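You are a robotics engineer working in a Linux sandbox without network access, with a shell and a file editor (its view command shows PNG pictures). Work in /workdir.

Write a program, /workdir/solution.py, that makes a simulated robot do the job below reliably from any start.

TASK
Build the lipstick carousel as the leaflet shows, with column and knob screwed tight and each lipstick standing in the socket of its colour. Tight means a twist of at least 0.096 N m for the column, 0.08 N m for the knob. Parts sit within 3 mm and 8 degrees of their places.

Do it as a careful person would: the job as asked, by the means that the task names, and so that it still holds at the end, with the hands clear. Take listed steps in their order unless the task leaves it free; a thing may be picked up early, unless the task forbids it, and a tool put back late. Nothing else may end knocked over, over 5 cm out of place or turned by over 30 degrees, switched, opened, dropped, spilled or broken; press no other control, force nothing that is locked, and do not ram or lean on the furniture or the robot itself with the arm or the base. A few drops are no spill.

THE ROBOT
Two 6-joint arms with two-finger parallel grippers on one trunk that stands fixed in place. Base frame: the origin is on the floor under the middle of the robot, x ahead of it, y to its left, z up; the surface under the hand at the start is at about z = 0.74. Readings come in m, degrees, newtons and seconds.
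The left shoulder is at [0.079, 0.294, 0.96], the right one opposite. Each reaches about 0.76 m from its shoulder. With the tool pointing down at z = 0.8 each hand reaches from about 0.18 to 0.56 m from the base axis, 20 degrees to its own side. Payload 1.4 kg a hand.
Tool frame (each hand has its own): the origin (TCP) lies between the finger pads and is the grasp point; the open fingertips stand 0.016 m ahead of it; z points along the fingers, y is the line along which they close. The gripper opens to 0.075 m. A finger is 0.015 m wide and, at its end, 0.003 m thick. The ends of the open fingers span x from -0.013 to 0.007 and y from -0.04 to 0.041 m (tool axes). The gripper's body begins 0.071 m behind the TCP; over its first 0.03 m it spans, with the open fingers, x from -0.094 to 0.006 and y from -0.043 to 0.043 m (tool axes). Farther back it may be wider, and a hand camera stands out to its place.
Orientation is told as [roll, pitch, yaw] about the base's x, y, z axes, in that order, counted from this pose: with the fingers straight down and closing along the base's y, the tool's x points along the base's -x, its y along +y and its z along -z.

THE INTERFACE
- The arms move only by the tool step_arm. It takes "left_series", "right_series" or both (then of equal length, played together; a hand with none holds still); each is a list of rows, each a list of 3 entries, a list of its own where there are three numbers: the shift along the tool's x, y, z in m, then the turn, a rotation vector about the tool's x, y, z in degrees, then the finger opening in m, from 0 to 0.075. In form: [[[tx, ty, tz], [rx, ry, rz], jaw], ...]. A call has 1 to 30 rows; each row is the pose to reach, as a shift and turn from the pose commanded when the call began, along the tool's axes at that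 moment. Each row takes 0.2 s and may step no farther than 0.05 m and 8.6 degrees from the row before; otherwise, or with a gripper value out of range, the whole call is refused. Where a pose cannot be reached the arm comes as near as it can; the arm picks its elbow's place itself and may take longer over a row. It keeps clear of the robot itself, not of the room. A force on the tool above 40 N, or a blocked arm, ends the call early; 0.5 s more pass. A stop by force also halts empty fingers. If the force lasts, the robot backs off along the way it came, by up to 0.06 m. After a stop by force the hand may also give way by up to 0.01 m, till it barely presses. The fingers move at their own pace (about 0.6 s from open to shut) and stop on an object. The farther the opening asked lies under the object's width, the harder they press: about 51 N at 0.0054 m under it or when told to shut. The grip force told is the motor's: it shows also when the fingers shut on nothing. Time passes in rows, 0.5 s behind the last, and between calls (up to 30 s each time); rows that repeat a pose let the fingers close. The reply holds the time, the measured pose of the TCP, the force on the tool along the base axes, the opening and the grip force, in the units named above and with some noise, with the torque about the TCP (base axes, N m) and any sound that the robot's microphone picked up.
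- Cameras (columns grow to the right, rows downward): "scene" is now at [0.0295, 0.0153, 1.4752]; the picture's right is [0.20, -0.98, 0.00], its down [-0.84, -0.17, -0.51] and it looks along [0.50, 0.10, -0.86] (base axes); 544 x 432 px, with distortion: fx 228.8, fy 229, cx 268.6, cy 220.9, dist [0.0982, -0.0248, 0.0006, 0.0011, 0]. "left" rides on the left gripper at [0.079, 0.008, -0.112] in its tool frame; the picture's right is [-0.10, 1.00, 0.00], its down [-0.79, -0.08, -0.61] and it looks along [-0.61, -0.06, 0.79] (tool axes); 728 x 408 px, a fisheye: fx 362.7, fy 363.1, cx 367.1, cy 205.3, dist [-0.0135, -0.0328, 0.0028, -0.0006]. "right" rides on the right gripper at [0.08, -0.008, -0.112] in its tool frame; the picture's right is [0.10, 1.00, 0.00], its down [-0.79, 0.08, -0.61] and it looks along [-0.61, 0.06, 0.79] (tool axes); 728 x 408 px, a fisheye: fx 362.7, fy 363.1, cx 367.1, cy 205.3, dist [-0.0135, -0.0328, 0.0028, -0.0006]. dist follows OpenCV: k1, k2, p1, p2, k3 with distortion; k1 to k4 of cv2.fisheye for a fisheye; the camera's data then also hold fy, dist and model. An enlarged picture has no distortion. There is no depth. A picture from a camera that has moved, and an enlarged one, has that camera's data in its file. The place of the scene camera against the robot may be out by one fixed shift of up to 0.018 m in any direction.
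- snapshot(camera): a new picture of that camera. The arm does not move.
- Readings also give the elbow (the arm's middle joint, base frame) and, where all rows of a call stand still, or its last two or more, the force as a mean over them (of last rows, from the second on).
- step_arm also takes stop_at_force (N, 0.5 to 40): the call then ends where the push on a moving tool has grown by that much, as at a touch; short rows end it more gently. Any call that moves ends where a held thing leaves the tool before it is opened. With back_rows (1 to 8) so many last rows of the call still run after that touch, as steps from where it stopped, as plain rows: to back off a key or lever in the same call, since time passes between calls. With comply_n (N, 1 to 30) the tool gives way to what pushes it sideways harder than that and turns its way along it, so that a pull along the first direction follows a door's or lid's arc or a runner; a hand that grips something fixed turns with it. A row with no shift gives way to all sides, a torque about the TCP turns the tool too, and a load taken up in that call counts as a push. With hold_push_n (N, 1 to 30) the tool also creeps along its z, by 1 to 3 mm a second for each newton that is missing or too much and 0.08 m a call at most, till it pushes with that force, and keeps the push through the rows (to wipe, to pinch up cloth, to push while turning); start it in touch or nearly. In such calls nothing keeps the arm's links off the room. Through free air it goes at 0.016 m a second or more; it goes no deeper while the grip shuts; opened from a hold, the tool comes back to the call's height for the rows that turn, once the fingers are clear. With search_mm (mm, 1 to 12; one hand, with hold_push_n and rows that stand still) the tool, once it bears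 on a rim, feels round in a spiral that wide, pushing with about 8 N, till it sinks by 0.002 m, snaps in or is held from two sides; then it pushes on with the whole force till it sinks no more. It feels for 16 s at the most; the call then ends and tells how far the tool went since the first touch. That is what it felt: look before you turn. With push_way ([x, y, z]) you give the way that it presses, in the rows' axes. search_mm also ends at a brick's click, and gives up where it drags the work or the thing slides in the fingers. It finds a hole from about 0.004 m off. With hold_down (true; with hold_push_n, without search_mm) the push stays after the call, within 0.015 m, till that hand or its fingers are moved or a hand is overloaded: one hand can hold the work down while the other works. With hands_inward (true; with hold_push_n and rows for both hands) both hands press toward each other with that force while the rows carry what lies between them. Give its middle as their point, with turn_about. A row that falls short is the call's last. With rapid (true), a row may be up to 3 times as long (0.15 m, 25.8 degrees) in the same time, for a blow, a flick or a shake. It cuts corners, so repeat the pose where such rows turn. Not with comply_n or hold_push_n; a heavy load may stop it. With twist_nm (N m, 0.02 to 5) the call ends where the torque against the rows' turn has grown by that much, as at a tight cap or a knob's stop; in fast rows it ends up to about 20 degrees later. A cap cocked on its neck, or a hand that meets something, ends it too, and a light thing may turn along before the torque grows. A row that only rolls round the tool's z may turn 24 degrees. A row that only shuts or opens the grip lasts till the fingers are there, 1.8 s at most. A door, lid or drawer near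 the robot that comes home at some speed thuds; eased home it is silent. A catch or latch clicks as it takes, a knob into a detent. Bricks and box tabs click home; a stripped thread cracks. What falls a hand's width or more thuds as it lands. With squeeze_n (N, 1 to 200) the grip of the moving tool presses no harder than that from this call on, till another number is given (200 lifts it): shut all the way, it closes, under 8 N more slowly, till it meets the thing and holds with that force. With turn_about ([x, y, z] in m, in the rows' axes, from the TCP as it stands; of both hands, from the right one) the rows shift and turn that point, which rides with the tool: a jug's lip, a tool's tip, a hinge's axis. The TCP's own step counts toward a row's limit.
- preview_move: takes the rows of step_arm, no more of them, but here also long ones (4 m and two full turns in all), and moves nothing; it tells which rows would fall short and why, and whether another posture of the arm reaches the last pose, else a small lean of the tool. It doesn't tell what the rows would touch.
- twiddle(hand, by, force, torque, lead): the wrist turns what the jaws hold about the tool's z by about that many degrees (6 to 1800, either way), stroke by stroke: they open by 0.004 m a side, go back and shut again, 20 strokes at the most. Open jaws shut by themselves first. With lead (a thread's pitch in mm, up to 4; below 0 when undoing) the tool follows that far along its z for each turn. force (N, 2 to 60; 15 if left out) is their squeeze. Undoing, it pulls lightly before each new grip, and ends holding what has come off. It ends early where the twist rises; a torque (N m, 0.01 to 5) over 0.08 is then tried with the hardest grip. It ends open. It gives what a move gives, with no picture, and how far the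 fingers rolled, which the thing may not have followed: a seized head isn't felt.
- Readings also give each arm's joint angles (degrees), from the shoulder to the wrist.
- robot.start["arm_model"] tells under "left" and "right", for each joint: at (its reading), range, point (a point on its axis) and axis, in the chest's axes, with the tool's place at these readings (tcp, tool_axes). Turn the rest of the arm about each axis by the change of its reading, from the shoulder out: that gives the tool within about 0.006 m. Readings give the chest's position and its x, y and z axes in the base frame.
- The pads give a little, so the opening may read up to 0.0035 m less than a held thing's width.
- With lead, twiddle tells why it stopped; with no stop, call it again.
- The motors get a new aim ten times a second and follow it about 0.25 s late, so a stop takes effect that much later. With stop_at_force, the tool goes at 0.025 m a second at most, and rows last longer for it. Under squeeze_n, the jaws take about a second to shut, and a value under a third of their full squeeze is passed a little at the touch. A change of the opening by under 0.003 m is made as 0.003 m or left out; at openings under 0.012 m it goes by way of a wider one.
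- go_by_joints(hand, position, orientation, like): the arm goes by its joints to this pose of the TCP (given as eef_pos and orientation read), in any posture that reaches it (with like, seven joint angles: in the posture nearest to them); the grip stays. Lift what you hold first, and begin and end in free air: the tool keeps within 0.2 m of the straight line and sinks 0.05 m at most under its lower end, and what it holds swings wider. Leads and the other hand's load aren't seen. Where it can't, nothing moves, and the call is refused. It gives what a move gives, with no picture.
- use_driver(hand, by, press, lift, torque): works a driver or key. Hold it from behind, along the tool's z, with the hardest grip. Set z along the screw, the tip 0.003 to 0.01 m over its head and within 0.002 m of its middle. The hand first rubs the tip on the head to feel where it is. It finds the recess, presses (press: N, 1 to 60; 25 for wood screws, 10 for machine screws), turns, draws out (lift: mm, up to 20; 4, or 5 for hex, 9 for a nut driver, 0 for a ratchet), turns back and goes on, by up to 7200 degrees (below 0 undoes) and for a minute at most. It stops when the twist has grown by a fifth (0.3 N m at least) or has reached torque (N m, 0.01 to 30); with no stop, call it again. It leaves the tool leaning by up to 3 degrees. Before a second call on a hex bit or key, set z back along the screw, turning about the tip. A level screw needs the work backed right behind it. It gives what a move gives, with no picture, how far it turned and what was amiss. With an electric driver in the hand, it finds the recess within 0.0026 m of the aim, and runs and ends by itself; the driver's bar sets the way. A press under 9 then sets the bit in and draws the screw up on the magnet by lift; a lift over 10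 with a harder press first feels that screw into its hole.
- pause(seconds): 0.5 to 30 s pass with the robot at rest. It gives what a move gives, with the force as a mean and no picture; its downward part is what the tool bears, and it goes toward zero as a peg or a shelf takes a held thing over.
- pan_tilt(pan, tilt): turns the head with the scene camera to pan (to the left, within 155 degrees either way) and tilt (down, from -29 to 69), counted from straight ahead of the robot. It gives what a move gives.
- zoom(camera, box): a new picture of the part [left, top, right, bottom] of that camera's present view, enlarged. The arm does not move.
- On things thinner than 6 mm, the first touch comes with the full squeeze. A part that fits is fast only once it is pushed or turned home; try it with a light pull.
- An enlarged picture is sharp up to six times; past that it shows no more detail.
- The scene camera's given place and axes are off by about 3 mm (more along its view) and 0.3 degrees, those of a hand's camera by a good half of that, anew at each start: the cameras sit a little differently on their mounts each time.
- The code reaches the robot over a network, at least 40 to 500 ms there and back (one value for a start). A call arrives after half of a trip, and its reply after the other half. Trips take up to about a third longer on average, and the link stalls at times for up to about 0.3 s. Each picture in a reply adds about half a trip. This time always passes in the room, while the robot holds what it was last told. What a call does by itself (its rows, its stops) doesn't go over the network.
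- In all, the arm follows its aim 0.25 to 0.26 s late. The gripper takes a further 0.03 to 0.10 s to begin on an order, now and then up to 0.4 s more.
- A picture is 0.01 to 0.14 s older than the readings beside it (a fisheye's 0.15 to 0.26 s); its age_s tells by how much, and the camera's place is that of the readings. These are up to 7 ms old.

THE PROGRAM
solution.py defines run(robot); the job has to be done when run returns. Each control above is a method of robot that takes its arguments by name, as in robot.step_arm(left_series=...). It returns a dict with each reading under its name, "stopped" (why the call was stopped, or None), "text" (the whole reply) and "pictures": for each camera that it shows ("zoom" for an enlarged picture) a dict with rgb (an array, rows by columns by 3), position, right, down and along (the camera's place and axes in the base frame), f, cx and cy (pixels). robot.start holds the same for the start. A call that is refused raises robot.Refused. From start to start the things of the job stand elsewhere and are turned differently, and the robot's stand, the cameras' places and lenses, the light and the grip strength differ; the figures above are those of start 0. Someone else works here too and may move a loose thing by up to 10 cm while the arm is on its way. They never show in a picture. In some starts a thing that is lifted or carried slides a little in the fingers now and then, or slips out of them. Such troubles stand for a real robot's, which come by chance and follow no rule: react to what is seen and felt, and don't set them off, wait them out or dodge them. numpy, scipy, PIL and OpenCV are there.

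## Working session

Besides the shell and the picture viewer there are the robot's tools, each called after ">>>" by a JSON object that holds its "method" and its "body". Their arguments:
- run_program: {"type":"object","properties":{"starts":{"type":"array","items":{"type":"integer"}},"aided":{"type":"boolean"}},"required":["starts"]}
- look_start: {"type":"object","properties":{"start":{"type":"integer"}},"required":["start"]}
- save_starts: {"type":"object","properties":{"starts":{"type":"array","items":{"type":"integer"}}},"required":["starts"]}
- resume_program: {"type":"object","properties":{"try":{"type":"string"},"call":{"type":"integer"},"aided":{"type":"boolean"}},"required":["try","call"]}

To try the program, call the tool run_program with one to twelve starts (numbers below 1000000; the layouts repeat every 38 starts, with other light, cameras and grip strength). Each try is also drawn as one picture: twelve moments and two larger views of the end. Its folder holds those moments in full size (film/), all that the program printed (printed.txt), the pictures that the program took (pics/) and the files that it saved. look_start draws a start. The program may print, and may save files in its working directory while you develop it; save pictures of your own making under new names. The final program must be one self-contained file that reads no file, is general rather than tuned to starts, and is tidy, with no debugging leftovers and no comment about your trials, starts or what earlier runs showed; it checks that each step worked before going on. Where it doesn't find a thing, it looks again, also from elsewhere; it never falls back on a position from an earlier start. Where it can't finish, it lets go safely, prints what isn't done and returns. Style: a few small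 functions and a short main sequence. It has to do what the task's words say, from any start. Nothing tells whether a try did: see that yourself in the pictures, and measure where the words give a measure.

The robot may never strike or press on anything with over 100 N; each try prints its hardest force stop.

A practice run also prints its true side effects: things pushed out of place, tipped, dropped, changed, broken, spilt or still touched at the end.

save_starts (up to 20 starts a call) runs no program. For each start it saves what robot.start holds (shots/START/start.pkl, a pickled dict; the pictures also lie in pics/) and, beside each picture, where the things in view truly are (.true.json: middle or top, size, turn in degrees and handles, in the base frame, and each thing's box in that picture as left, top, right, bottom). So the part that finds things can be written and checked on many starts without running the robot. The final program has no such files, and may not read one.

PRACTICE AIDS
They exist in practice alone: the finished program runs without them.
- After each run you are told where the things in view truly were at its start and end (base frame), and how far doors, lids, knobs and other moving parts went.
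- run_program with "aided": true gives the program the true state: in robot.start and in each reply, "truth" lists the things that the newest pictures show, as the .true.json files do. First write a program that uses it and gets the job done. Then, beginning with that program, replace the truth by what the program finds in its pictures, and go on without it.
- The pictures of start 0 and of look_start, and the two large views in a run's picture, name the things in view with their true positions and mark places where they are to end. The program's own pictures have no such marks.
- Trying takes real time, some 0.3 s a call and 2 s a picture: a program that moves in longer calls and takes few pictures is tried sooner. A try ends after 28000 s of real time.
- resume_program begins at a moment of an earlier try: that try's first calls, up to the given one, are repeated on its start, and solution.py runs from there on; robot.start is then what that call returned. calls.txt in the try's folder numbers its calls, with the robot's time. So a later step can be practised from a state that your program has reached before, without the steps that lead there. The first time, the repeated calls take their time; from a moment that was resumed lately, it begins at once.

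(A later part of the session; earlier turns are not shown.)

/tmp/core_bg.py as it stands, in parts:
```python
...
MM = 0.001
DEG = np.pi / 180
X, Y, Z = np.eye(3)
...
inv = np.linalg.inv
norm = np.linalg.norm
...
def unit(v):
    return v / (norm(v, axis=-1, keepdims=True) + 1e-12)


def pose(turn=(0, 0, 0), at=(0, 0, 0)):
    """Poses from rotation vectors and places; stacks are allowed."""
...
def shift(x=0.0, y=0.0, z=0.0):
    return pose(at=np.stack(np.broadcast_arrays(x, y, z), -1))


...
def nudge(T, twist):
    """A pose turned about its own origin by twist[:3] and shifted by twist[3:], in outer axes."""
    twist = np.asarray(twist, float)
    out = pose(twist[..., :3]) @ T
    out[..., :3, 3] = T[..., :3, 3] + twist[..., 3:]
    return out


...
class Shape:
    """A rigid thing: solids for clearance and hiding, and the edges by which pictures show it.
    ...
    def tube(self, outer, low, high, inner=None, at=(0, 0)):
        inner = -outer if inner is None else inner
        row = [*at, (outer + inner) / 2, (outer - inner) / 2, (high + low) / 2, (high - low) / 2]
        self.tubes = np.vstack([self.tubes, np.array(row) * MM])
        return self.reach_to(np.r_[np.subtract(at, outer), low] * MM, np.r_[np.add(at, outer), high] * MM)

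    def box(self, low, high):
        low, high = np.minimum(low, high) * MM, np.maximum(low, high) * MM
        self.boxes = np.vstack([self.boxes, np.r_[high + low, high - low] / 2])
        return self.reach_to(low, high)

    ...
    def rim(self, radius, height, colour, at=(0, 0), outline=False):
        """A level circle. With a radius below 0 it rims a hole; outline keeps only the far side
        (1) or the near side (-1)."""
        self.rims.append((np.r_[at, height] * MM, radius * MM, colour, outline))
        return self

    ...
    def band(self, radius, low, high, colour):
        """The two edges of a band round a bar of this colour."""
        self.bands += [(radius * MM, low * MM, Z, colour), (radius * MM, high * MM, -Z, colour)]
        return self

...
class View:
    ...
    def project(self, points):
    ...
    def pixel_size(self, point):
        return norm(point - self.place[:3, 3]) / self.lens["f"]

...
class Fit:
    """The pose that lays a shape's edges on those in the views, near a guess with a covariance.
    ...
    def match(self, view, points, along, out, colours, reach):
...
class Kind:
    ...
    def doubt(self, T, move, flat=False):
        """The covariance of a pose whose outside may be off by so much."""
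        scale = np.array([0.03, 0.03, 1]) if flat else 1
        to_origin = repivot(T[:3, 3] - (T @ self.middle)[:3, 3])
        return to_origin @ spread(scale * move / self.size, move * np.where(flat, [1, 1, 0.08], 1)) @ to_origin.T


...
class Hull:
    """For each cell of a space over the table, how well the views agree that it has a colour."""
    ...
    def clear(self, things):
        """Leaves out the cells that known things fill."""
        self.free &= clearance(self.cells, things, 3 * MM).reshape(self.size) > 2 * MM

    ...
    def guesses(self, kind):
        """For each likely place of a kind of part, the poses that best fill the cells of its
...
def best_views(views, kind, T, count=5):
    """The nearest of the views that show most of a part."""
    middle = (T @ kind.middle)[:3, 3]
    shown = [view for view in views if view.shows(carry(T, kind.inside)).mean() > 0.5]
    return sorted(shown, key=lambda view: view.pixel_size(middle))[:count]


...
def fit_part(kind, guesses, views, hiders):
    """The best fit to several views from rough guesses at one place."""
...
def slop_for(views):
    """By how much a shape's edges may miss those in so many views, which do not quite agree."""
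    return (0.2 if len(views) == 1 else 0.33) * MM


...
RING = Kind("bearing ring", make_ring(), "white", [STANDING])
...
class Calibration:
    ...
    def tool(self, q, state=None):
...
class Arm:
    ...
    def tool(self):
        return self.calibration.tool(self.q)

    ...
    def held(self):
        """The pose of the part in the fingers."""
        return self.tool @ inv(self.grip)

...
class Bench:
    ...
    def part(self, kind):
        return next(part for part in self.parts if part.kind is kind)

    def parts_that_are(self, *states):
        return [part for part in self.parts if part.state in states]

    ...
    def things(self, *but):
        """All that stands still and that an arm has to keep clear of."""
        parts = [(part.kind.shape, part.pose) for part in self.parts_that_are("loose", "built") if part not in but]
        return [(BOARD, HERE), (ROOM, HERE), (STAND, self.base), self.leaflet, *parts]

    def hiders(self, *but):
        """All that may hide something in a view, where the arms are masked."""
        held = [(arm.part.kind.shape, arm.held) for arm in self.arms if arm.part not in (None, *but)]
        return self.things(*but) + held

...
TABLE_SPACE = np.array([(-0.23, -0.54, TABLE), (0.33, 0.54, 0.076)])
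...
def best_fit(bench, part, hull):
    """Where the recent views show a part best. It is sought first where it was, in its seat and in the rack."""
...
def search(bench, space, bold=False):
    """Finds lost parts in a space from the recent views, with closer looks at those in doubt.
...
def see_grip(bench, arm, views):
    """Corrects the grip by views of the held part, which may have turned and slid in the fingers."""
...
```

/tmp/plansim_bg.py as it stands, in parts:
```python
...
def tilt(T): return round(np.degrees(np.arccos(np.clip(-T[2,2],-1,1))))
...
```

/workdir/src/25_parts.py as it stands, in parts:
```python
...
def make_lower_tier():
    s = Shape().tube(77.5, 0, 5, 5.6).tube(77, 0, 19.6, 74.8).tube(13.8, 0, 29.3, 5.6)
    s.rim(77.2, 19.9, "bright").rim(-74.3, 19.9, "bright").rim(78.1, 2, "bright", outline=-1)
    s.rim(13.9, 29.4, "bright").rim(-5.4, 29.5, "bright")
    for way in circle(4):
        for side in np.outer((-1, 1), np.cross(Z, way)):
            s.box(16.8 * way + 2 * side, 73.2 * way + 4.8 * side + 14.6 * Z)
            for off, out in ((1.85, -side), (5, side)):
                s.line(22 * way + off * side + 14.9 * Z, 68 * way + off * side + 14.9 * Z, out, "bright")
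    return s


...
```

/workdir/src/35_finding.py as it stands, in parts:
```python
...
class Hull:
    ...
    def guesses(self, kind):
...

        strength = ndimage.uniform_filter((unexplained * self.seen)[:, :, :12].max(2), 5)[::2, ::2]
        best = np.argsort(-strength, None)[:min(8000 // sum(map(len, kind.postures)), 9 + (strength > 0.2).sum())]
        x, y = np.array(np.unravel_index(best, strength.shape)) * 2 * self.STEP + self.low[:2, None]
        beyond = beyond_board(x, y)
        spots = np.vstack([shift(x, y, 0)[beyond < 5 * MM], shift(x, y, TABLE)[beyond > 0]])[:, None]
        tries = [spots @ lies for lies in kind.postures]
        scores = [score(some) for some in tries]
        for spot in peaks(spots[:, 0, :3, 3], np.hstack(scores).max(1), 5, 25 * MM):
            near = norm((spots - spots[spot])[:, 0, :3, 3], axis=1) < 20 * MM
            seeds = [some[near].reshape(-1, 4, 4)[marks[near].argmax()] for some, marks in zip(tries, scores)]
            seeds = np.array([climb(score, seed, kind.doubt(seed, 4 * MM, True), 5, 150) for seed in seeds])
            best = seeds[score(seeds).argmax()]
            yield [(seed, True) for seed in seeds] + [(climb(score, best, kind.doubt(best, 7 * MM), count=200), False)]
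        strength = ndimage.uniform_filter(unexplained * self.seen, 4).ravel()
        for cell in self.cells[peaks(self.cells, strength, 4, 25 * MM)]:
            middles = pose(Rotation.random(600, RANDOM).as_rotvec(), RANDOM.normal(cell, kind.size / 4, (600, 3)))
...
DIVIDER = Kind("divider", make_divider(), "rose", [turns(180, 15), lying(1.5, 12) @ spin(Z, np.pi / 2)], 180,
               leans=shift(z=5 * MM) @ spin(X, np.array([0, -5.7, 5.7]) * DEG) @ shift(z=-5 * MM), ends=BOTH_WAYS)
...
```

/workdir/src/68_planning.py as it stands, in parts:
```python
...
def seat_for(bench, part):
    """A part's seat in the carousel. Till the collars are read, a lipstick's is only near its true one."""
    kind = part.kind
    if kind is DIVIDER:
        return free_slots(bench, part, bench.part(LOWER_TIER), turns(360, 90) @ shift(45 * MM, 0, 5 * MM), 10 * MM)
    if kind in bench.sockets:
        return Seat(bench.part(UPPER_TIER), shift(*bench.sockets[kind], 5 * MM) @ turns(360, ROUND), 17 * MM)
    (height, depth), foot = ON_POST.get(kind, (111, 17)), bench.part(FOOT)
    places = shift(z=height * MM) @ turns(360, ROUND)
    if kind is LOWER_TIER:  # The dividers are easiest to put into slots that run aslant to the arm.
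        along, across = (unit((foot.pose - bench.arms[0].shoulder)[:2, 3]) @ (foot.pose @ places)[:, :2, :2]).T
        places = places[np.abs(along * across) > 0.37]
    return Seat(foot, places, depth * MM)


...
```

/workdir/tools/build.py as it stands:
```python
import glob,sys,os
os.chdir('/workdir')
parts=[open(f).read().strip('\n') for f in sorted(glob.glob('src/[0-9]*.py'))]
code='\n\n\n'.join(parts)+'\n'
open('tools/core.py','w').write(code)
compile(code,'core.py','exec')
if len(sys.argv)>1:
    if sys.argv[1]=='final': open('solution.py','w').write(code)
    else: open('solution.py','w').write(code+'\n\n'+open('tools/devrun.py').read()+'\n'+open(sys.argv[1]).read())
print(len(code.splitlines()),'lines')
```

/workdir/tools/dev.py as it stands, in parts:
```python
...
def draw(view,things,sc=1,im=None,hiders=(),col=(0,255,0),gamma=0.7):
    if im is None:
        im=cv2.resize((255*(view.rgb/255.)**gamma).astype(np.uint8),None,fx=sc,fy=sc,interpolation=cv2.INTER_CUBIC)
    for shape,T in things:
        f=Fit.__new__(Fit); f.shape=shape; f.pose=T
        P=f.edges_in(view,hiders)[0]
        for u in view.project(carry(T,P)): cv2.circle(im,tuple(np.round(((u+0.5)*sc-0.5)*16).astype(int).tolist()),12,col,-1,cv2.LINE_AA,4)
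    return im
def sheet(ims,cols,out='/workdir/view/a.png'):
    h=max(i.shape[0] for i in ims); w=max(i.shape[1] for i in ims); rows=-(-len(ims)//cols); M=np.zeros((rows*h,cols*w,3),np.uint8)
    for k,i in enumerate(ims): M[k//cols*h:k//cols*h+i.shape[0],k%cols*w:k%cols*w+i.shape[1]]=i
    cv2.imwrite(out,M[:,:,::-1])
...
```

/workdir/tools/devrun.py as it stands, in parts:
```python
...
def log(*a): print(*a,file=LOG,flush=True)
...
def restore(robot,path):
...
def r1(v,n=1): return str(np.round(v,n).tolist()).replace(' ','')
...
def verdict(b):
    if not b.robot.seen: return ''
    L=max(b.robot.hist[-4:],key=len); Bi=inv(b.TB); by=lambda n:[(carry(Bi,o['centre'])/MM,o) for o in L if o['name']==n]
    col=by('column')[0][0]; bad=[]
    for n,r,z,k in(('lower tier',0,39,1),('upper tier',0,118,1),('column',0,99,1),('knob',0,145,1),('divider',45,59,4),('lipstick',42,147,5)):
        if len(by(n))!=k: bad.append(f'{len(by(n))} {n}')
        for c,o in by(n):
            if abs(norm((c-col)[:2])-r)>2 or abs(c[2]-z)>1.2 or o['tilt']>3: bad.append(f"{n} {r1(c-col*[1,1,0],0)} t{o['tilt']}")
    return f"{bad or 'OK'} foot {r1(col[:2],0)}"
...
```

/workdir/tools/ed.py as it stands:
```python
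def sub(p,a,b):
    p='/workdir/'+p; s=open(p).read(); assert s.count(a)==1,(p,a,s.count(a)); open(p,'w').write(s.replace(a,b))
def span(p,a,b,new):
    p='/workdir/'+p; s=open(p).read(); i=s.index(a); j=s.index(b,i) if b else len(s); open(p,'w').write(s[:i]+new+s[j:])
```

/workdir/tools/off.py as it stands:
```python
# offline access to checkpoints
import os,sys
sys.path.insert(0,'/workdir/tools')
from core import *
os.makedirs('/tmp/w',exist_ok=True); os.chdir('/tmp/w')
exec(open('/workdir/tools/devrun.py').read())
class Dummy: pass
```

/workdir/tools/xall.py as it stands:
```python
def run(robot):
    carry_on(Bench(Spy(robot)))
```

View /workdir/view/a.png

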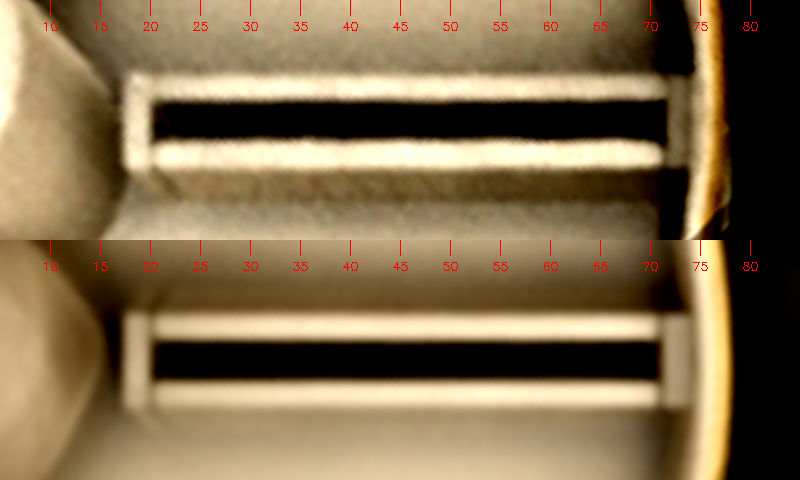

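```bash
cd /workdir; export PYTHONPATH=$PYTHONPATH:/workdir/tools OMP_NUM_THREADS=1
cat tools/dev.py | head -60; cat tools/t_slide.py; for d in runs/039_* runs/040_*; do awk '/^## 0 /{f=1} /^## 1 /{f=0} f&&/take bear/{g=1} f&&g&&/grip/{print}' $d/log.txt; done
```

```text
import sys; sys.path.insert(0,'/workdir/tools')
import pickle, json, time, glob
from core import *
import core
import cam
np.set_printoptions(linewidth=200,suppress=True,precision=2)
R0=np.diag([-1.,1,-1])
def readpose(r,h):
    T=pose(at=r[h+'_eef_pos']); T[:3,:3]=Rotation.from_euler('xyz',r[h+'_orientation'],degrees=True).as_matrix()@R0; return T
def draw(view,things,sc=1,im=None,hiders=(),col=(0,255,0),gamma=0.7):
    if im is None:
        im=cv2.resize((255*(view.rgb/255.)**gamma).astype(np.uint8),None,fx=sc,fy=sc,interpolation=cv2.INTER_CUBIC)
    for shape,T in things:
        f=Fit.__new__(Fit); f.shape=shape; f.pose=T
        P=f.edges_in(view,hiders)[0]
        for u in view.project(carry(T,P)): cv2.circle(im,tuple(np.round(((u+0.5)*sc-0.5)*16).astype(int).tolist()),12,col,-1,cv2.LINE_AA,4)
    return im
def sheet(ims,cols,out='/workdir/view/a.png'):
    h=max(i.shape[0] for i in ims); w=max(i.shape[1] for i in ims); rows=-(-len(ims)//cols); M=np.zeros((rows*h,cols*w,3),np.uint8)
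    for k,i in enumerate(ims): M[k//cols*h:k//cols*h+i.shape[0],k%cols*w:k%cols*w+i.shape[1]]=i
    cv2.imwrite(out,M[:,:,::-1])
def section(view,c,half,z0,z1,k=10,axis=Z,step=5):
    c=np.array(c,float)*MM; u=unit(np.cross(axis,view.place[:3,3]-c))
    zs=np.arange(z1,z0,-1/k); rs=np.arange(-half,half,1/k)
    P=c+rs[None,:,None]*MM*u+zs[:,None,None]*MM*axis
    im=view.pick(view.rgb,view.project(P),how=cv2.INTER_CUBIC).astype(np.float32); im=(255*np.clip(im/np.percentile(im,99.5),0,1)**0.8).astype(np.uint8)
    for z in range(int(np.ceil(z0/step)*step),int(z1),step):
        r=min(int(round((z1-z)*k)),len(zs)-1); im[r,::5]=(0,255,255); cv2.putText(im,str(z),(0,r),0,0.4,(0,255,255))
    for x in range(int(np.ceil(-half/step)*step),int(half),step):
        q=int(round((x+half)*k)); im[::5,q]=(0,255,255); cv2.putText(im,str(x),(q,10),0,0.35,(0,255,255))
    return im
def calibrate(make,p0,groups,prior,rounds=4,reach=4,sig=2.0,hiders=lambda g:()):
    """groups: list of (views, pose); each group's pose is free within prior. Fits the parameters."""
    from scipy.optimize import least_squares
    names=list(p0); p=np.array([p0[k] for k in names],float); start=p.copy(); mk=lambda p: make(**dict(zip(names,p)))
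    poses=[g[1] for g in groups]
    for it in range(rounds):
        H=np.eye(len(p))/sig**2; b=(start-p)/sig**2; sh=mk(p); alts=[mk(p+1e-3*e) for e in np.eye(len(p))]; res=[]; shares=[]
        for gi,g in enumerate(groups):
            f=Fit(sh,g[1],prior,g[0],hiders(g),(2 if it else 4)*MM,poses[gi]); poses[gi]=T=f.pose; shares.append(f.share)
            if f.share<0.25: continue
            A=[];B=[];m=[]
            for v in g[0]:
                eye=carry(inv(T),v.place[:3,3]); size=v.pixel_size(T[:3,3]); pitch=np.clip(5*size,1.2*MM,4*MM)
                P,al,out,col=sh.edges(eye,pitch); keep=v.shows(carry(T,P))
                keep[keep]=in_sight(v.place[:3,3],carry(T,(P+0.5*MM*out)[keep]),[(sh,T),*hiders(g)])
                if keep.sum()<3: continue
                noise=np.hypot(0.3,0.12*MM/size); R=T[:3,:3].T; W=carry(T,P[keep])
                n,found,ok=find_edges(v,W,al[keep]@R,out[keep]@R,col[keep],max(reach*(1.5 if it==0 else 1),1.2*MM/size)); u=v.project(W); ms=((found-u)*n).sum(1)
                Jp=[]
                for a in alts:
                    P2=a.edges(eye,pitch)[0]
                    Jp.append(((v.project(carry(T,P2[keep]))-u)*n).sum(1)/1e-3 if len(P2)==len(P) else 0*ms)
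                sl=np.stack([((v.project(W+1e-5*e)-u)*n).sum(1)/1e-5 for e in (X,Y,Z)],1); Jt=np.hstack([np.cross(W-T[:3,3],sl),sl])
                sk=noise*(4 if it<rounds/2 else 1.5); w=ok/np.sqrt(1+(ms/sk)**2)/sk/2
                A.append(np.array(Jp).T*w[:,None]); B.append(Jt*w[:,None]); m.append(ms*w); res+=list(np.abs(ms[ok])*size/MM)
            if not A: continue
            A=np.vstack(A);B=np.vstack(B);m=np.concatenate(m); C=inv(B.T@B+inv(prior)); bt=B.T@m-inv(prior)@gap(g[1],T)
            H+=A.T@A-A.T@B@C@B.T@A; b+=A.T@m-A.T@B@C@bt
        p=p+np.linalg.solve(H,b)
from off import *
import glob,re,time
rng=np.random.default_rng(0); res=collections.defaultdict(list); half=int(sys.argv[1]); word=sys.argv[2] if len(sys.argv)>2 else ''; k=0
for d in sorted(glob.glob('/workdir/runs/03[678]_*')):
    for l in open(d+'/log.txt'):
        m=re.match(r'   grip (\d+) (\S+) (\S+) (\w+) \((\[.*\]), (\S+), (\S+)\)',l)
        if not m or norm(eval(m[5]))>2.2: continue
        k+=1
        if k%2!=half: continue
        b=restore(Dummy(),f'{d}/cp_v{m[1]}.pkl'); a=b.views[-1].arm
        if not a.part or word not in a.part.kind.name: continue
        g0=a.grip; a.grip=inv(nudge(a.held,np.array(eval(m[2]))/U))@a.tool; ref=a.held
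        for slide in (0,1,1):
            a.grip=g0
            if slide:
                tw=np.r_[a.tool[:3,1]*rng.choice([-1,1])*rng.uniform(3,11)*DEG,0,0,0]; dd=Z-(Z@a.tool[:3,1])*a.tool[:3,1]; tw[3:]=unit(dd)*rng.uniform(3,7)*MM
                a.grip=inv(nudge(a.tool,tw)@inv(g0))@a.tool
            t=time.process_time(); see_grip(b,a,b.views)
            e=norm((a.held-ref)[:3,3])/MM; ang=norm((a.held-ref)[:3,2])/DEG
            res[(a.part.kind.name.split()[-1],len(b.views),slide)].append((e,ang,time.process_time()-t))
for key in sorted(res):
    r=np.array(res[key]); print(key,len(r),'bad',int(((r[:,0]>2.5)|(r[:,1]>4)).sum()),'p50',r1(np.median(r,0)),'max',r1(r.max(0)))
   grip 86 [3.1,-1.7,0.0,0.4,0.5,-1.7] 0.54/97 rl ([0.5, 0.0, -0.4], 3.7, 0)
   grip 60 [0.6,-2.5,-0.0,0.9,0.1,-0.7] 0.85/89 rl ([0.1, -0.2, -0.0], 2.7, 1)
   grip 102 [2.0,-1.2,0.0,0.2,0.1,-1.1] 0.70/98 rl ([0.1, -0.5, -0.4], 2.4, 0)
   grip 81 [1.7,-2.6,0.0,0.1,-0.1,0.4] 0.89/84 rl ([0.6, -0.0, -1.1], 3.1, 1)
   grip 125 [-0.2,-6.2,-0.0,4.4,-0.5,1.4] 0.60/83 rl ([3.5, -0.7, -1.9], 5.9, 2)
   grip 116 [0.4,-3.5,-0.0,4.3,0.9,-2.1] 0.84/79 lr ([3.3, 1.4, -2.4], 3.7, 0)
   grip 83 [0.6,-2.3,-0.0,1.3,0.3,-0.2] 0.86/78 rl ([-0.2, 0.6, -0.5], 2.6, 1)
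   grip 84 [0.7,-2.6,0.0,1.0,0.4,-0.7] 0.92/84 rl ([0.1, 0.1, -0.5], 3.0, 0)
```

```bash
cd /workdir; export PYTHONPATH=$PYTHONPATH:/workdir/tools OMP_NUM_THREADS=1; cat > tools/t_ring.py <<'EOF'
from off import *
import dev
ims=[]
for d,n in (('040_start76',125),('040_start77',116),('039_start20',86),('040_start79',84)):
    b=restore(Dummy(),f'/workdir/runs/{d}/cp_v{n}.pkl'); a=b.views[-1].arm
    for v in b.views:
        u=v.project(a.held[:3,3]+.004*Z); h=int(.034/v.pixel_size(a.held[:3,3])); sc=300/(2*h)
        im=dev.draw(v,[(RING.shape,a.held)],sc,hiders=b.things()); x,y=((u-h)*sc).astype(int); ims.append(im[max(y,0):y+300,max(x,0):x+300])
dev.sheet(ims,4)
EOF
python tools/t_ring.py
```

```text
(no output)
```

View /workdir/view/a.png

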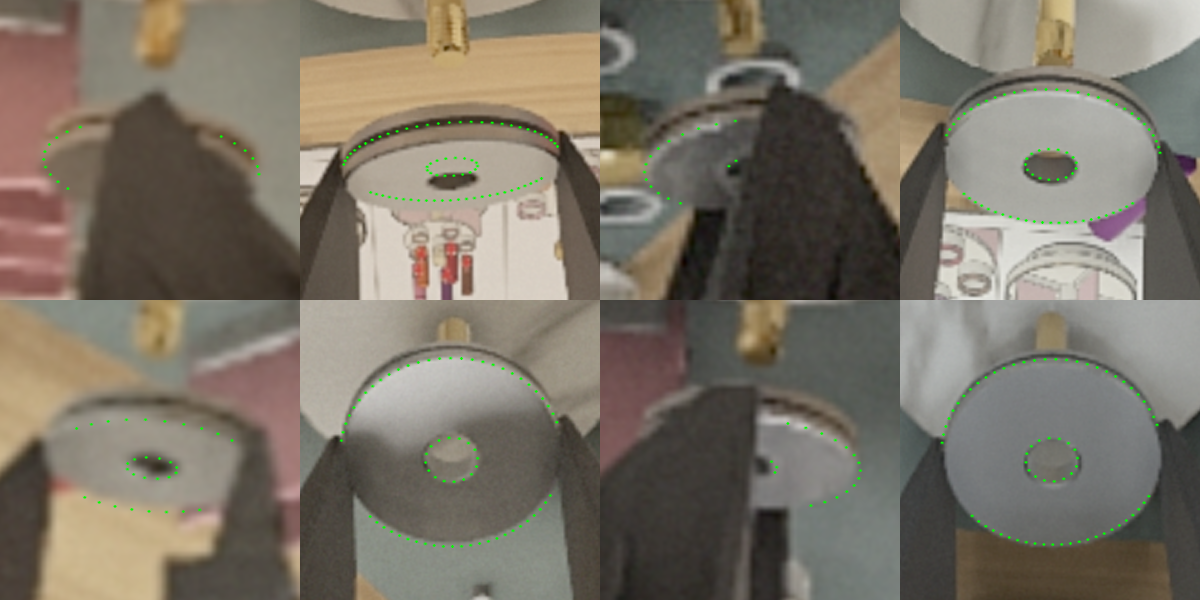

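```bash
cd /workdir; export PYTHONPATH=$PYTHONPATH:/workdir/tools OMP_NUM_THREADS=1; cat > tools/t_ring2.py <<'EOF'
from off import *
import glob,re
def old(): return Shape().tube(23.9, 0, 7.7, 5.8).rim(23.9, 7.7, "bright").rim(-5.6, 7.7, "bright")
def base(far="bright"): return Shape().tube(23.9, 0, 7.7, 5.8).rim(23.9, 7.7, far,outline=1).rim(23.9, 7.7, "bright",outline=-1).rim(-5.6, 7.7, "bright")
M={'old':old(),'bottom':base().rim(23.9,0.2,"any",outline=-1),'bottom+any':base("any").rim(23.9,0.2,"any",outline=-1),
   'groove':base("any").rim(23.9,0.2,"any",outline=-1).band(24,2.9,5.1,"bright")}
cases=[];flat=[]
for d in sorted(glob.glob('/workdir/runs/03[6789]_*')+glob.glob('/workdir/runs/040_*')):
    on=False
    for l in open(d+'/log.txt'):
        if l.startswith(' take'): on='bearing' in l
        if l.startswith('## 1'): break
        m=re.match(r'   (grip|part) (\d+) (\S+) (\S+) (\w+) \((\[.*\]), (\S+), (\S+)\)',l)
        if on and m: (cases if m[1]=='grip' else flat).append((d,m))
rng=np.random.default_rng(0); res=collections.defaultdict(list)
for d,m in cases:
    b=restore(Dummy(),f'{d}/cp_v{m[2]}.pkl'); a=b.views[-1].arm; g0=a.grip
    true=(nudge(a.held,np.array(eval(m[3]))/U)@RING.middle)[:3,3]-np.array(eval(m[6]))*MM
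    for slide in (0,1,1):
        g=g0
        if slide:
            tw=np.r_[a.tool[:3,1]*rng.choice([-1,1])*rng.uniform(3,11)*DEG,0,0,0]; dd=Z-(Z@a.tool[:3,1])*a.tool[:3,1]; tw[3:]=unit(dd)*rng.uniform(3,7)*MM
            g=inv(nudge(a.tool,tw)@inv(g0))@a.tool
        for k,s in M.items():
            RING.shape=s; a.grip=g; see_grip(b,a,b.views)
            res[k,slide].append((norm((a.held@RING.middle)[:3,3]-true)/MM,abs(180-tilt(a.held)-int(m[8]))))
for key in sorted(res):
    r=np.array(res[key]); print(key,len(r),'bad',int((r[:,0]>2.5).sum()),'p50',r1(np.median(r,0)),'max',r1(r.max(0)))
sh=collections.defaultdict(list)
for d,m in flat:
    b=restore(Dummy(),f'{d}/cp_v{m[2]}.pkl'); P=b.part(RING); T=nudge(P.pose,np.array(eval(m[3]))/U)
    for k,s in M.items(): sh[k,len(b.views)].append(Fit(s,T,RING.doubt(T,1*MM,P.flat),b.views,b.hiders(P),4*MM,slop=slop_for(b.views)).share)
for d in sorted({c[0] for c in cases}):
    f=sorted(glob.glob(d+'/cp_s*.pkl'),key=lambda s:int(s.split('cp_s')[1][:-4]))[0]; b=restore(Dummy(),f)
    m=[m for e,m in flat if e==d][0]; c=restore(Dummy(),f'{d}/cp_v{m[2]}.pkl'); P=c.part(RING); V=best_views(b.views,RING,P.pose)
    for k,s in M.items(): sh[k,'survey'].append(Fit(s,P.pose,RING.doubt(P.pose,4*MM,P.flat),V,b.things(),5*MM,slop=.35*MM).share)
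for k in sh: print(k,len(sh[k]),r1(np.percentile(sh[k],[0,10,50]),2))
EOF
python tools/t_ring2.py
```

```text
('bottom', 0) 24 bad 1 p50 [0.8,1.0] max [4.2,4.0]
('bottom', 1) 48 bad 6 p50 [0.8,2.0] max [3.7,6.0]
('bottom+any', 0) 24 bad 1 p50 [0.8,1.0] max [2.7,3.0]
('bottom+any', 1) 48 bad 6 p50 [0.8,2.0] max [4.5,7.0]
('groove', 0) 24 bad 2 p50 [0.7,1.0] max [3.3,13.0]
('groove', 1) 48 bad 4 p50 [0.8,1.0] max [3.0,6.0]
('old', 0) 24 bad 2 p50 [1.0,2.0] max [4.3,4.0]
('old', 1) 48 bad 11 p50 [0.9,3.0] max [4.4,7.0]
('old', 1) 26 [0.85,0.89,0.97]
('bottom', 1) 26 [0.76,0.8,0.91]
('bottom+any', 1) 26 [0.76,0.8,0.91]
('groove', 1) 26 [0.71,0.75,0.81]
('old', 2) 18 [0.48,0.49,0.67]
('bottom', 2) 18 [0.48,0.56,0.62]
('bottom+any', 2) 18 [0.72,0.72,0.78]
('groove', 2) 18 [0.7,0.72,0.77]
('old', 3) 5 [0.56,0.58,0.6]
('bottom', 3) 5 [0.55,0.57,0.64]
('bottom+any', 3) 5 [0.77,0.78,0.8]
('groove', 3) 5 [0.75,0.75,0.78]
('old', 'survey') 20 [0.65,0.82,0.98]
('bottom', 'survey') 20 [0.61,0.81,0.91]
('bottom+any', 'survey') 20 [0.79,0.87,0.92]
('groove', 'survey') 20 [0.72,0.77,0.8]
```

```bash
cd /workdir; export PYTHONPATH=$PYTHONPATH:/workdir/tools OMP_NUM_THREADS=1; cat > /tmp/e.py <<'EOF'
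from ed import *
sub('src/25_parts.py','''    return Shape().tube(23.9, 0, 7.7, 5.8).rim(23.9, 7.7, "bright").rim(-5.6, 7.7, "bright")
''','''    s = Shape().tube(23.9, 0, 7.7, 5.8).rim(-5.6, 7.7, "bright").rim(23.9, 0.2, "any", outline=-1)
    return s.rim(23.9, 7.7, "any", outline=1).rim(23.9, 7.7, "bright", outline=-1)
''')
sub('src/25_parts.py','s.box(16.8 * way + 2 * side, 73.2 * way','s.box(17.5 * way + 2 * side, 74 * way')
sub('src/68_planning.py','shift(45 * MM, 0, 5 * MM)','shift(46 * MM, 0, 5 * MM)')
sub('tools/devrun.py',"('divider',45,59,4)","('divider',46,59,4)")
sub('tools/devrun.py',"or o['tilt']>3:","or o['tilt']>(6 if n=='divider' else 3):")
EOF
python /tmp/e.py; python tools/build.py; grep "## 4" -A12 runs/040_start78/log.txt | cut -c1-150;  grep "## 7" -A12 runs/040_start78/log.txt | cut -c1-150
cat > tools/t_ring3.py <<'EOF'
from off import *
import glob,re
for d in sorted(glob.glob('/workdir/runs/03[789]_*')+glob.glob('/workdir/runs/040_*')):
    f=sorted(glob.glob(d+'/cp_s*.pkl'),key=lambda s:int(s.split('cp_s')[1][:-4]))[0]; b=restore(Dummy(),f)
    m=[re.search(r'from (\[.*?\])',l)[1] for l in open(d+'/log.txt') if l.startswith(' take bear')][0]
    fit=best_fit(b,b.part(RING),Hull(b.views,*TABLE_SPACE,b.things()))
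    print(d[-7:],r1(fit.pose[:3,3]/MM-eval(m),0),round(fit.share,2),int(fit.sure),end=' | ')
EOF
python tools/t_ring3.py
```

```text
2383 lines
## 4 build_in column call 270 t 552
 take column right call 270 merit -1.6 w 25 at [7.0,0.0,49.0] tilts 35 56 from [-88.0,-80.0,13.0] to [-1.0,0.0,60.0] 0
   part 274 [0.0,0.0,-0.1,0.3,0.3,0.0] 0.76 r ([0.5, 0.2, 0.7], 90.0, 90)
   grip 285 [-0.0,-0.2,-0.1,0.3,0.9,-0.6] 0.74/87 lr ([1.4, -0.4, -2.4], 1.1, 1)
   dabs [2.7,3.2,3.4,3.1,3.2,3.2,3.2,3.6,3.0,3.1] [0.0,0.0,0.0]
   enter False [0.1,0.6,0.4,0.7,-2.7,3.0] [-2.0,0.0,2.0]
   grip 316 [-0.5,-0.3,-0.0,0.4,-0.5,-0.3] 0.79/84 lr ([1.2, -0.2, -2.5], 0.4, 0)
   dabs [3.4,5.4,9.2] [-2.0,-0.1,3.4]
   let go [0.5,0.0,-0.2,0.1,0.5,0.3] [-2.0,-2.0,2.0]
   part 338 [-0.1,0.3,-0.0,0.8,0.9,-0.4] 0.66 rr ([0.2, -0.1, -0.4], 0.3, 0)
## 5 screw column call 338 t 684
   before column[0.0,0.0,103.0]y-74t0
 stroke left 210.0 deg at [1.0,-1.0,52.0] tilt 2
## 7 build_in knob call 418 t 890
 take knob left call 418 merit -0.1 w 27 at [-2.0,0.0,28.0] tilts 15 15 from [-45.0,-171.0,-0.0] to [-1.0,-0.0,140.0] 0
   part 422 [-0.0,-0.0,0.0,-0.1,0.2,0.0] 0.81 l ([0.3, 0.1, -0.7], 0.1, 0)
   carousel True [0.1,1.5,-0.2] 0.85/547 [0.7,-0.2] l foot[0.0,0.0,33.0]y-90t0
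   grip 433 [1.9,0.3,-0.0,0.3,0.1,0.1] 0.89/84 rl ([0.1, 0.4, -0.4], 2.2, 1)
   dabs [1.6,2.5,1.4,2.5,2.4,2.6,2.0,2.4,2.5,1.1] [0.0,0.0,0.0]
   enter False [-0.0,-0.3,-0.1,1.9,-2.6,0.9] [2.0,-2.0,9.0]
   grip 463 [0.8,0.2,-0.0,0.0,0.1,0.1] 0.83/88 rl ([0.7, -0.2, -0.4], 0.8, 0)
   dabs [1.3,3.0] [-0.8,-0.5,1.3]
   let go [-0.6,-0.5,-0.1,0.5,-0.2,1.1] [-4.0,2.0,1.0]
   carousel True [-1.6,1.1,0.1] 0.90/563 [1.9,0.8] l foot[1.0,1.0,33.0]y-90t0
   part 481 [-0.7,-0.2,0.0,-0.5,0.0,-0.2] 0.80 ll ([0.3, -0.1, -0.7], 0.7, 0)
## 8 screw knob call 481 t 1009
start12 [-0.0,0.0,-0.0] 0.95 1 | start13 [-0.0,-0.0,1.0] 0.84 1 | start14 [-0.0,-0.0,0.0] 0.9 1 | start15 [-0.0,0.0,0.0] 0.86 1 | start16 [-0.0,0.0,1.0] 0.85 1 | start17 [-0.0,-0.0,1.0] 0.89 1 | start18 [-0.0,0.0,0.0] 0.92 0 | start19 [-0.0,-0.0,-1.0] 0.94 0 | start20 [-0.0,-0.0,-0.0] 0.92 1 | start21 [0.0,0.0,1.0] 0.91 1 | start22 [0.0,0.0,0.0] 0.89 1 | start23 [-0.0,-0.0,1.0] 0.87 1 | start76 [-15.0,-409.0,3.0] 0.38 0 | start77 [0.0,0.0,-0.0] 0.96 0 | start78 [-0.0,-0.0,1.0] 0.91 1 | start79 [0.0,-0.0,1.0] 0.89 1 | 
```

```bash
cd /workdir; export PYTHONPATH=$PYTHONPATH:/workdir/tools OMP_NUM_THREADS=1; head -4 runs/040_start76/log.txt | cut -c1-700; ls runs/040_start76/cp_s*; cat > /tmp/t.py <<'EOF'
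from off import *
import glob,dev
d='/workdir/runs/040_start76'
f=sorted(glob.glob(d+'/cp_s*.pkl'),key=lambda s:int(s.split('cp_s')[1][:-4]))[0]
new=RING.shape; old=Shape().tube(23.9, 0, 7.7, 5.8).rim(23.9, 7.7, "bright").rim(-5.6, 7.7, "bright")
for s in (old,new):
  RING.shape=s
  for k in range(2):
    b=restore(Dummy(),f); hull=Hull(b.views,*TABLE_SPACE,b.things())
    for part in b.parts_that_are("lost"):
        fit=best_fit(b,part,hull)
        if part.kind is RING: print(r1(fit.pose[:3,3]/MM,0),round(fit.share,2),int(fit.sure),round(fit.colour,2))
        if fit and fit.sure: part.state,part.pose=("loose",fit.pose); hull.clear([(part.kind.shape,part.pose)])
EOF
python /tmp/t.py
```

```text
## 0 build_in bearing ring call 15 t 44
   creep call 44 2 [0.0,-0.0,-0.1,0.2,-0.5,0.1]
 found call 88 [('divide', 'l', '[48.0,88.0,30.0]', 0, 1), ('divide', 'l', '[48.0,118.0,30.0]', 0, 1), ('divide', 'l', '[48.0,148.0,30.0]', 0, 1), ('divide', 'l', '[48.0,178.0,30.0]', 0, 1), ('red li', 'l', '[-53.0,-96.0,37.0]', 0, 1), ('orange', 'l', '[141.0,114.0,-2.0]', 90, 1), ('pink l', 'l', '[-81.0,-278.0,36.0]', 0, 1), ('purple', 'l', '[-18.0,201.0,37.0]', 0, 1), ('brown ', 'l', '[146.0,-156.0,-2.0]', 90, 1), ('lower ', 'l', '[-2.0,341.0,15.0]', 0, 1), ('upper ', 'l', '[85.0,-331.0,12.0]', 0, 1), ('column', 'l', '[-41.0,91.0,13.0]', 90, 1), ('knob', 'l', '[-71.0,-162.0,14.0]', 0, 1), ('bearin', 'l', '[105.0,44.0,1.0]', 25, 0)]
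   aside column
runs/040_start76/cp_s47.pkl
runs/040_start76/cp_s88.pkl
[29.0,-19.0,26.0] 0.43 0 0.98
[120.0,-346.0,-8.0] 0.27 0 1
[124.0,-343.0,-11.0] 0.27 0 1
[121.0,-353.0,-9.0] 0.27 0 1
```

```bash
cd /workdir; export PYTHONPATH=$PYTHONPATH:/workdir/tools OMP_NUM_THREADS=1; cat > /tmp/t.py <<'EOF'
from off import *
import glob,dev
d='/workdir/runs/040_start76'
new=RING.shape; old=Shape().tube(23.9, 0, 7.7, 5.8).rim(23.9, 7.7, "bright").rim(-5.6, 7.7, "bright")
for s in (old,new):
  RING.shape=s
  for k in range(3):
    b=restore(Dummy(),d+'/cp_s88.pkl'); hull=Hull(b.views,*TABLE_SPACE,b.things())
    fit=best_fit(b,b.part(RING),hull)
    print(r1(fit.pose[:3,3]/MM,0),round(fit.share,2),int(fit.sure),int(fit.likely),round(fit.colour,2))
c=restore(Dummy(),d+'/cp_88.pkl'); T=c.part(RING).pose; ims=[]
for f in ('47','88'):
    b=restore(Dummy(),d+f'/cp_s{f}.pkl'); V=best_views(b.views,RING,T,4)
    fit=fit_part(RING,[(T,False)],b.views,b.things()); print(f,fit.share,fit.sure,fit.colour)
    for v in V:
        u=v.project(T[:3,3]); h=int(.06/v.pixel_size(T[:3,3])); sc=250/(2*h)
        im=dev.draw(v,[(RING.shape,T)],sc); x,y=((u-h)*sc).astype(int); ims.append(im[max(y,0):y+250,max(x,0):x+250])
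dev.sheet(ims,4)
EOF
python /tmp/t.py
```

```text
[103.0,44.0,-2.0] 0.66 1 1 0.53
[103.0,44.0,-2.0] 0.64 1 1 0.53
[103.0,44.0,-2.0] 0.65 1 1 0.53
[103.0,45.0,-2.0] 0.8 1 1 0.53
[103.0,45.0,-2.0] 0.81 1 1 0.53
[103.0,45.0,-2.0] 0.81 1 1 0.53Traceback (most recent call last):
  File "/tmp/t.py", line 11, in <module>
    c=restore(Dummy(),d+'/cp_88.pkl'); T=c.part(RING).pose; ims=[]
  File "<string>", line 32, in restore
FileNotFoundError: [Errno 2] No such file or directory: '/workdir/runs/040_start76/cp_88.pkl'
```

View /workdir/view/a.png

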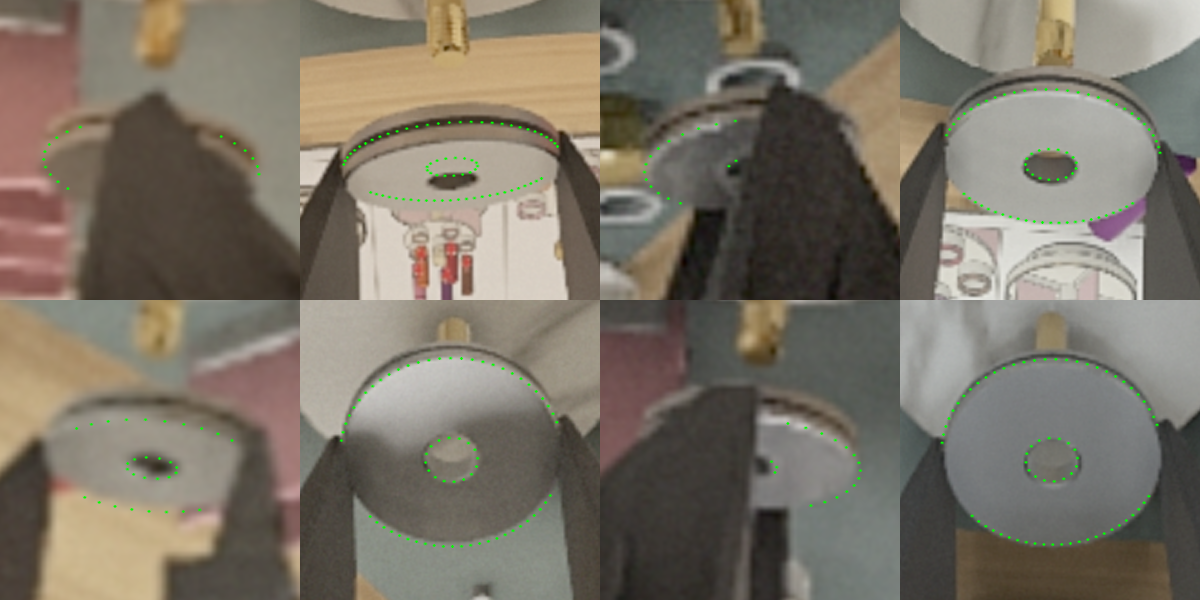

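```bash
cd /workdir; export PYTHONPATH=$PYTHONPATH:/workdir/tools OMP_NUM_THREADS=1; cat > /tmp/t.py <<'EOF'
from off import *
import glob,dev
d='/workdir/runs/040_start76'
b=restore(Dummy(),d+'/cp_s88.pkl'); hull=Hull(b.views,*TABLE_SPACE,b.things()); T=best_fit(b,b.part(RING),hull).pose; ims=[]; c=b
for f in ('47','88'):
    b=restore(Dummy(),d+f'/cp_s{f}.pkl'); V=best_views(b.views,RING,T,4)
    fit=fit_part(RING,[(T,False)],b.views,c.things()); print(f,fit.share,fit.sure,fit.colour,len(V))
    hull=Hull(b.views,*TABLE_SPACE,c.things())
    print([r1(g[-1][0][:3,3]/MM,0) for g in hull.guesses(RING)])
    for v in V:
        u=v.project(T[:3,3]); h=int(.06/v.pixel_size(T[:3,3])); sc=250/(2*h)
        im=dev.draw(v,[(RING.shape,T)],sc); x,y=((u-h)*sc).astype(int); ims.append(im[max(y,0):y+250,max(x,0):x+250])
dev.sheet(ims,4)
EOF
python /tmp/t.py
```

```text
47 0.8344594594594594 True 0.49998555 4
['[123.0,-350.0,-10.0]', '[17.0,408.0,-10.0]', '[124.0,-350.0,-10.0]', '[18.0,408.0,-10.0]', '[123.0,-353.0,-10.0]', '[-18.0,24.0,50.0]', '[27.0,-23.0,31.0]', '[18.0,37.0,32.0]', '[-29.0,-26.0,25.0]']
88 0.8104089219330854 True 0.5308987 4
['[124.0,-355.0,-10.0]', '[-4.0,408.0,-10.0]', '[123.0,-355.0,-10.0]', '[100.0,40.0,0.0]', '[123.0,-352.0,-10.0]', '[-31.0,24.0,27.0]', '[-36.0,16.0,28.0]', '[32.0,-16.0,22.0]', '[-36.0,-14.0,26.0]']
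```

View /workdir/view/a.png

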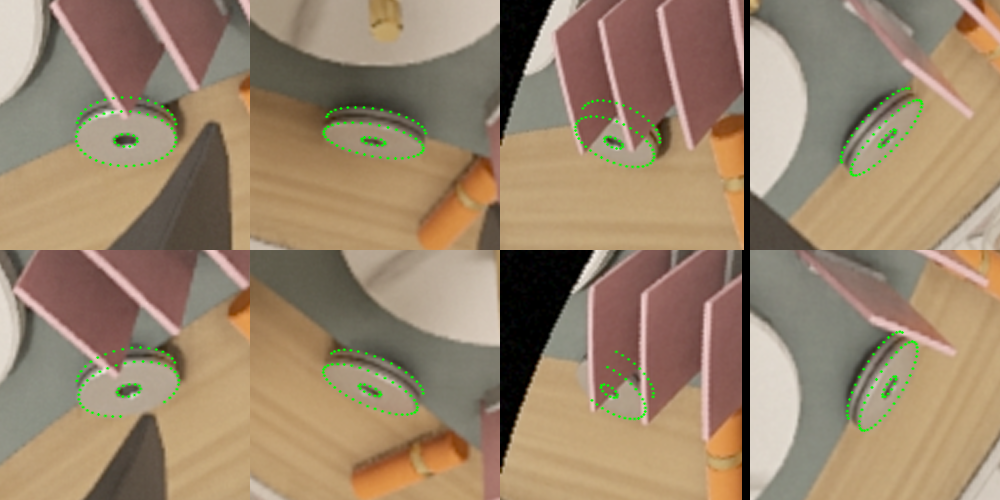

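```bash
cd /workdir; export PYTHONPATH=$PYTHONPATH:/workdir/tools OMP_NUM_THREADS=1; cat > tools/t_rank.py <<'EOF'
from off import *
import glob,re,core,time
num=lambda s:int(re.search(r'(\d+)\.pkl',s)[1])
for d in sorted(glob.glob('/workdir/runs/03[6789]_*')+glob.glob('/workdir/runs/04*'))[int(sys.argv[1])::2]:
    f=sorted(glob.glob(d+'/cp_s*.pkl'),key=num)[0]; b=restore(Dummy(),f)
    c=restore(Dummy(),sorted(glob.glob(d+'/cp_v*.pkl'),key=num)[0]); hull=Hull(b.views,*TABLE_SPACE,b.things()); out=[]
    for p,q in zip(b.parts,c.parts):
        if p.state!='lost' or q.pose is None: continue
        T=next((a.held for a in c.arms if a.part is q),q.pose)
        if p.kind is not DIVIDER:
            k=-1
            for i,g in enumerate(hull.guesses(p.kind)):
                if min(norm(((U_-T)@p.kind.middle)[:3,3]) for U_,_ in g)<.012: k=i; break
            if k: out.append(f'{p.kind.name[:6]}:{k}')
        hull.clear([(p.kind.shape,T)])
    print(d[-11:],*out,flush=True)
EOF
python - <<'EOF'
from ed import *
sub('src/35_finding.py','np.hstack(scores).max(1), 5, 25 * MM)','np.hstack(scores).max(1), 12, max(25 * MM, kind.size))')
EOF
python tools/build.py; python tools/t_rank.py 0 > /tmp/r0 & python tools/t_rank.py 1 > /tmp/r1; wait; cat /tmp/r0 /tmp/r1
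```

```text
2383 lines
036_start10
/036_start8 column:1
037_start12
037_start14 red li:3
038_start16
038_start18 column:1
039_start20
039_start22
040_start76 bearin:3
040_start78
036_start11 knob:1
/036_start9
037_start13
037_start15 purple:7 column:12
038_start17 brown :1 column:1
038_start19
039_start21 column:1
039_start23
040_start77 column:2
040_start79
```

```bash
cd /workdir; export PYTHONPATH=$PYTHONPATH:/workdir/tools OMP_NUM_THREADS=1; python tools/build.py tools/xall.py
```

```text
2383 lines
```

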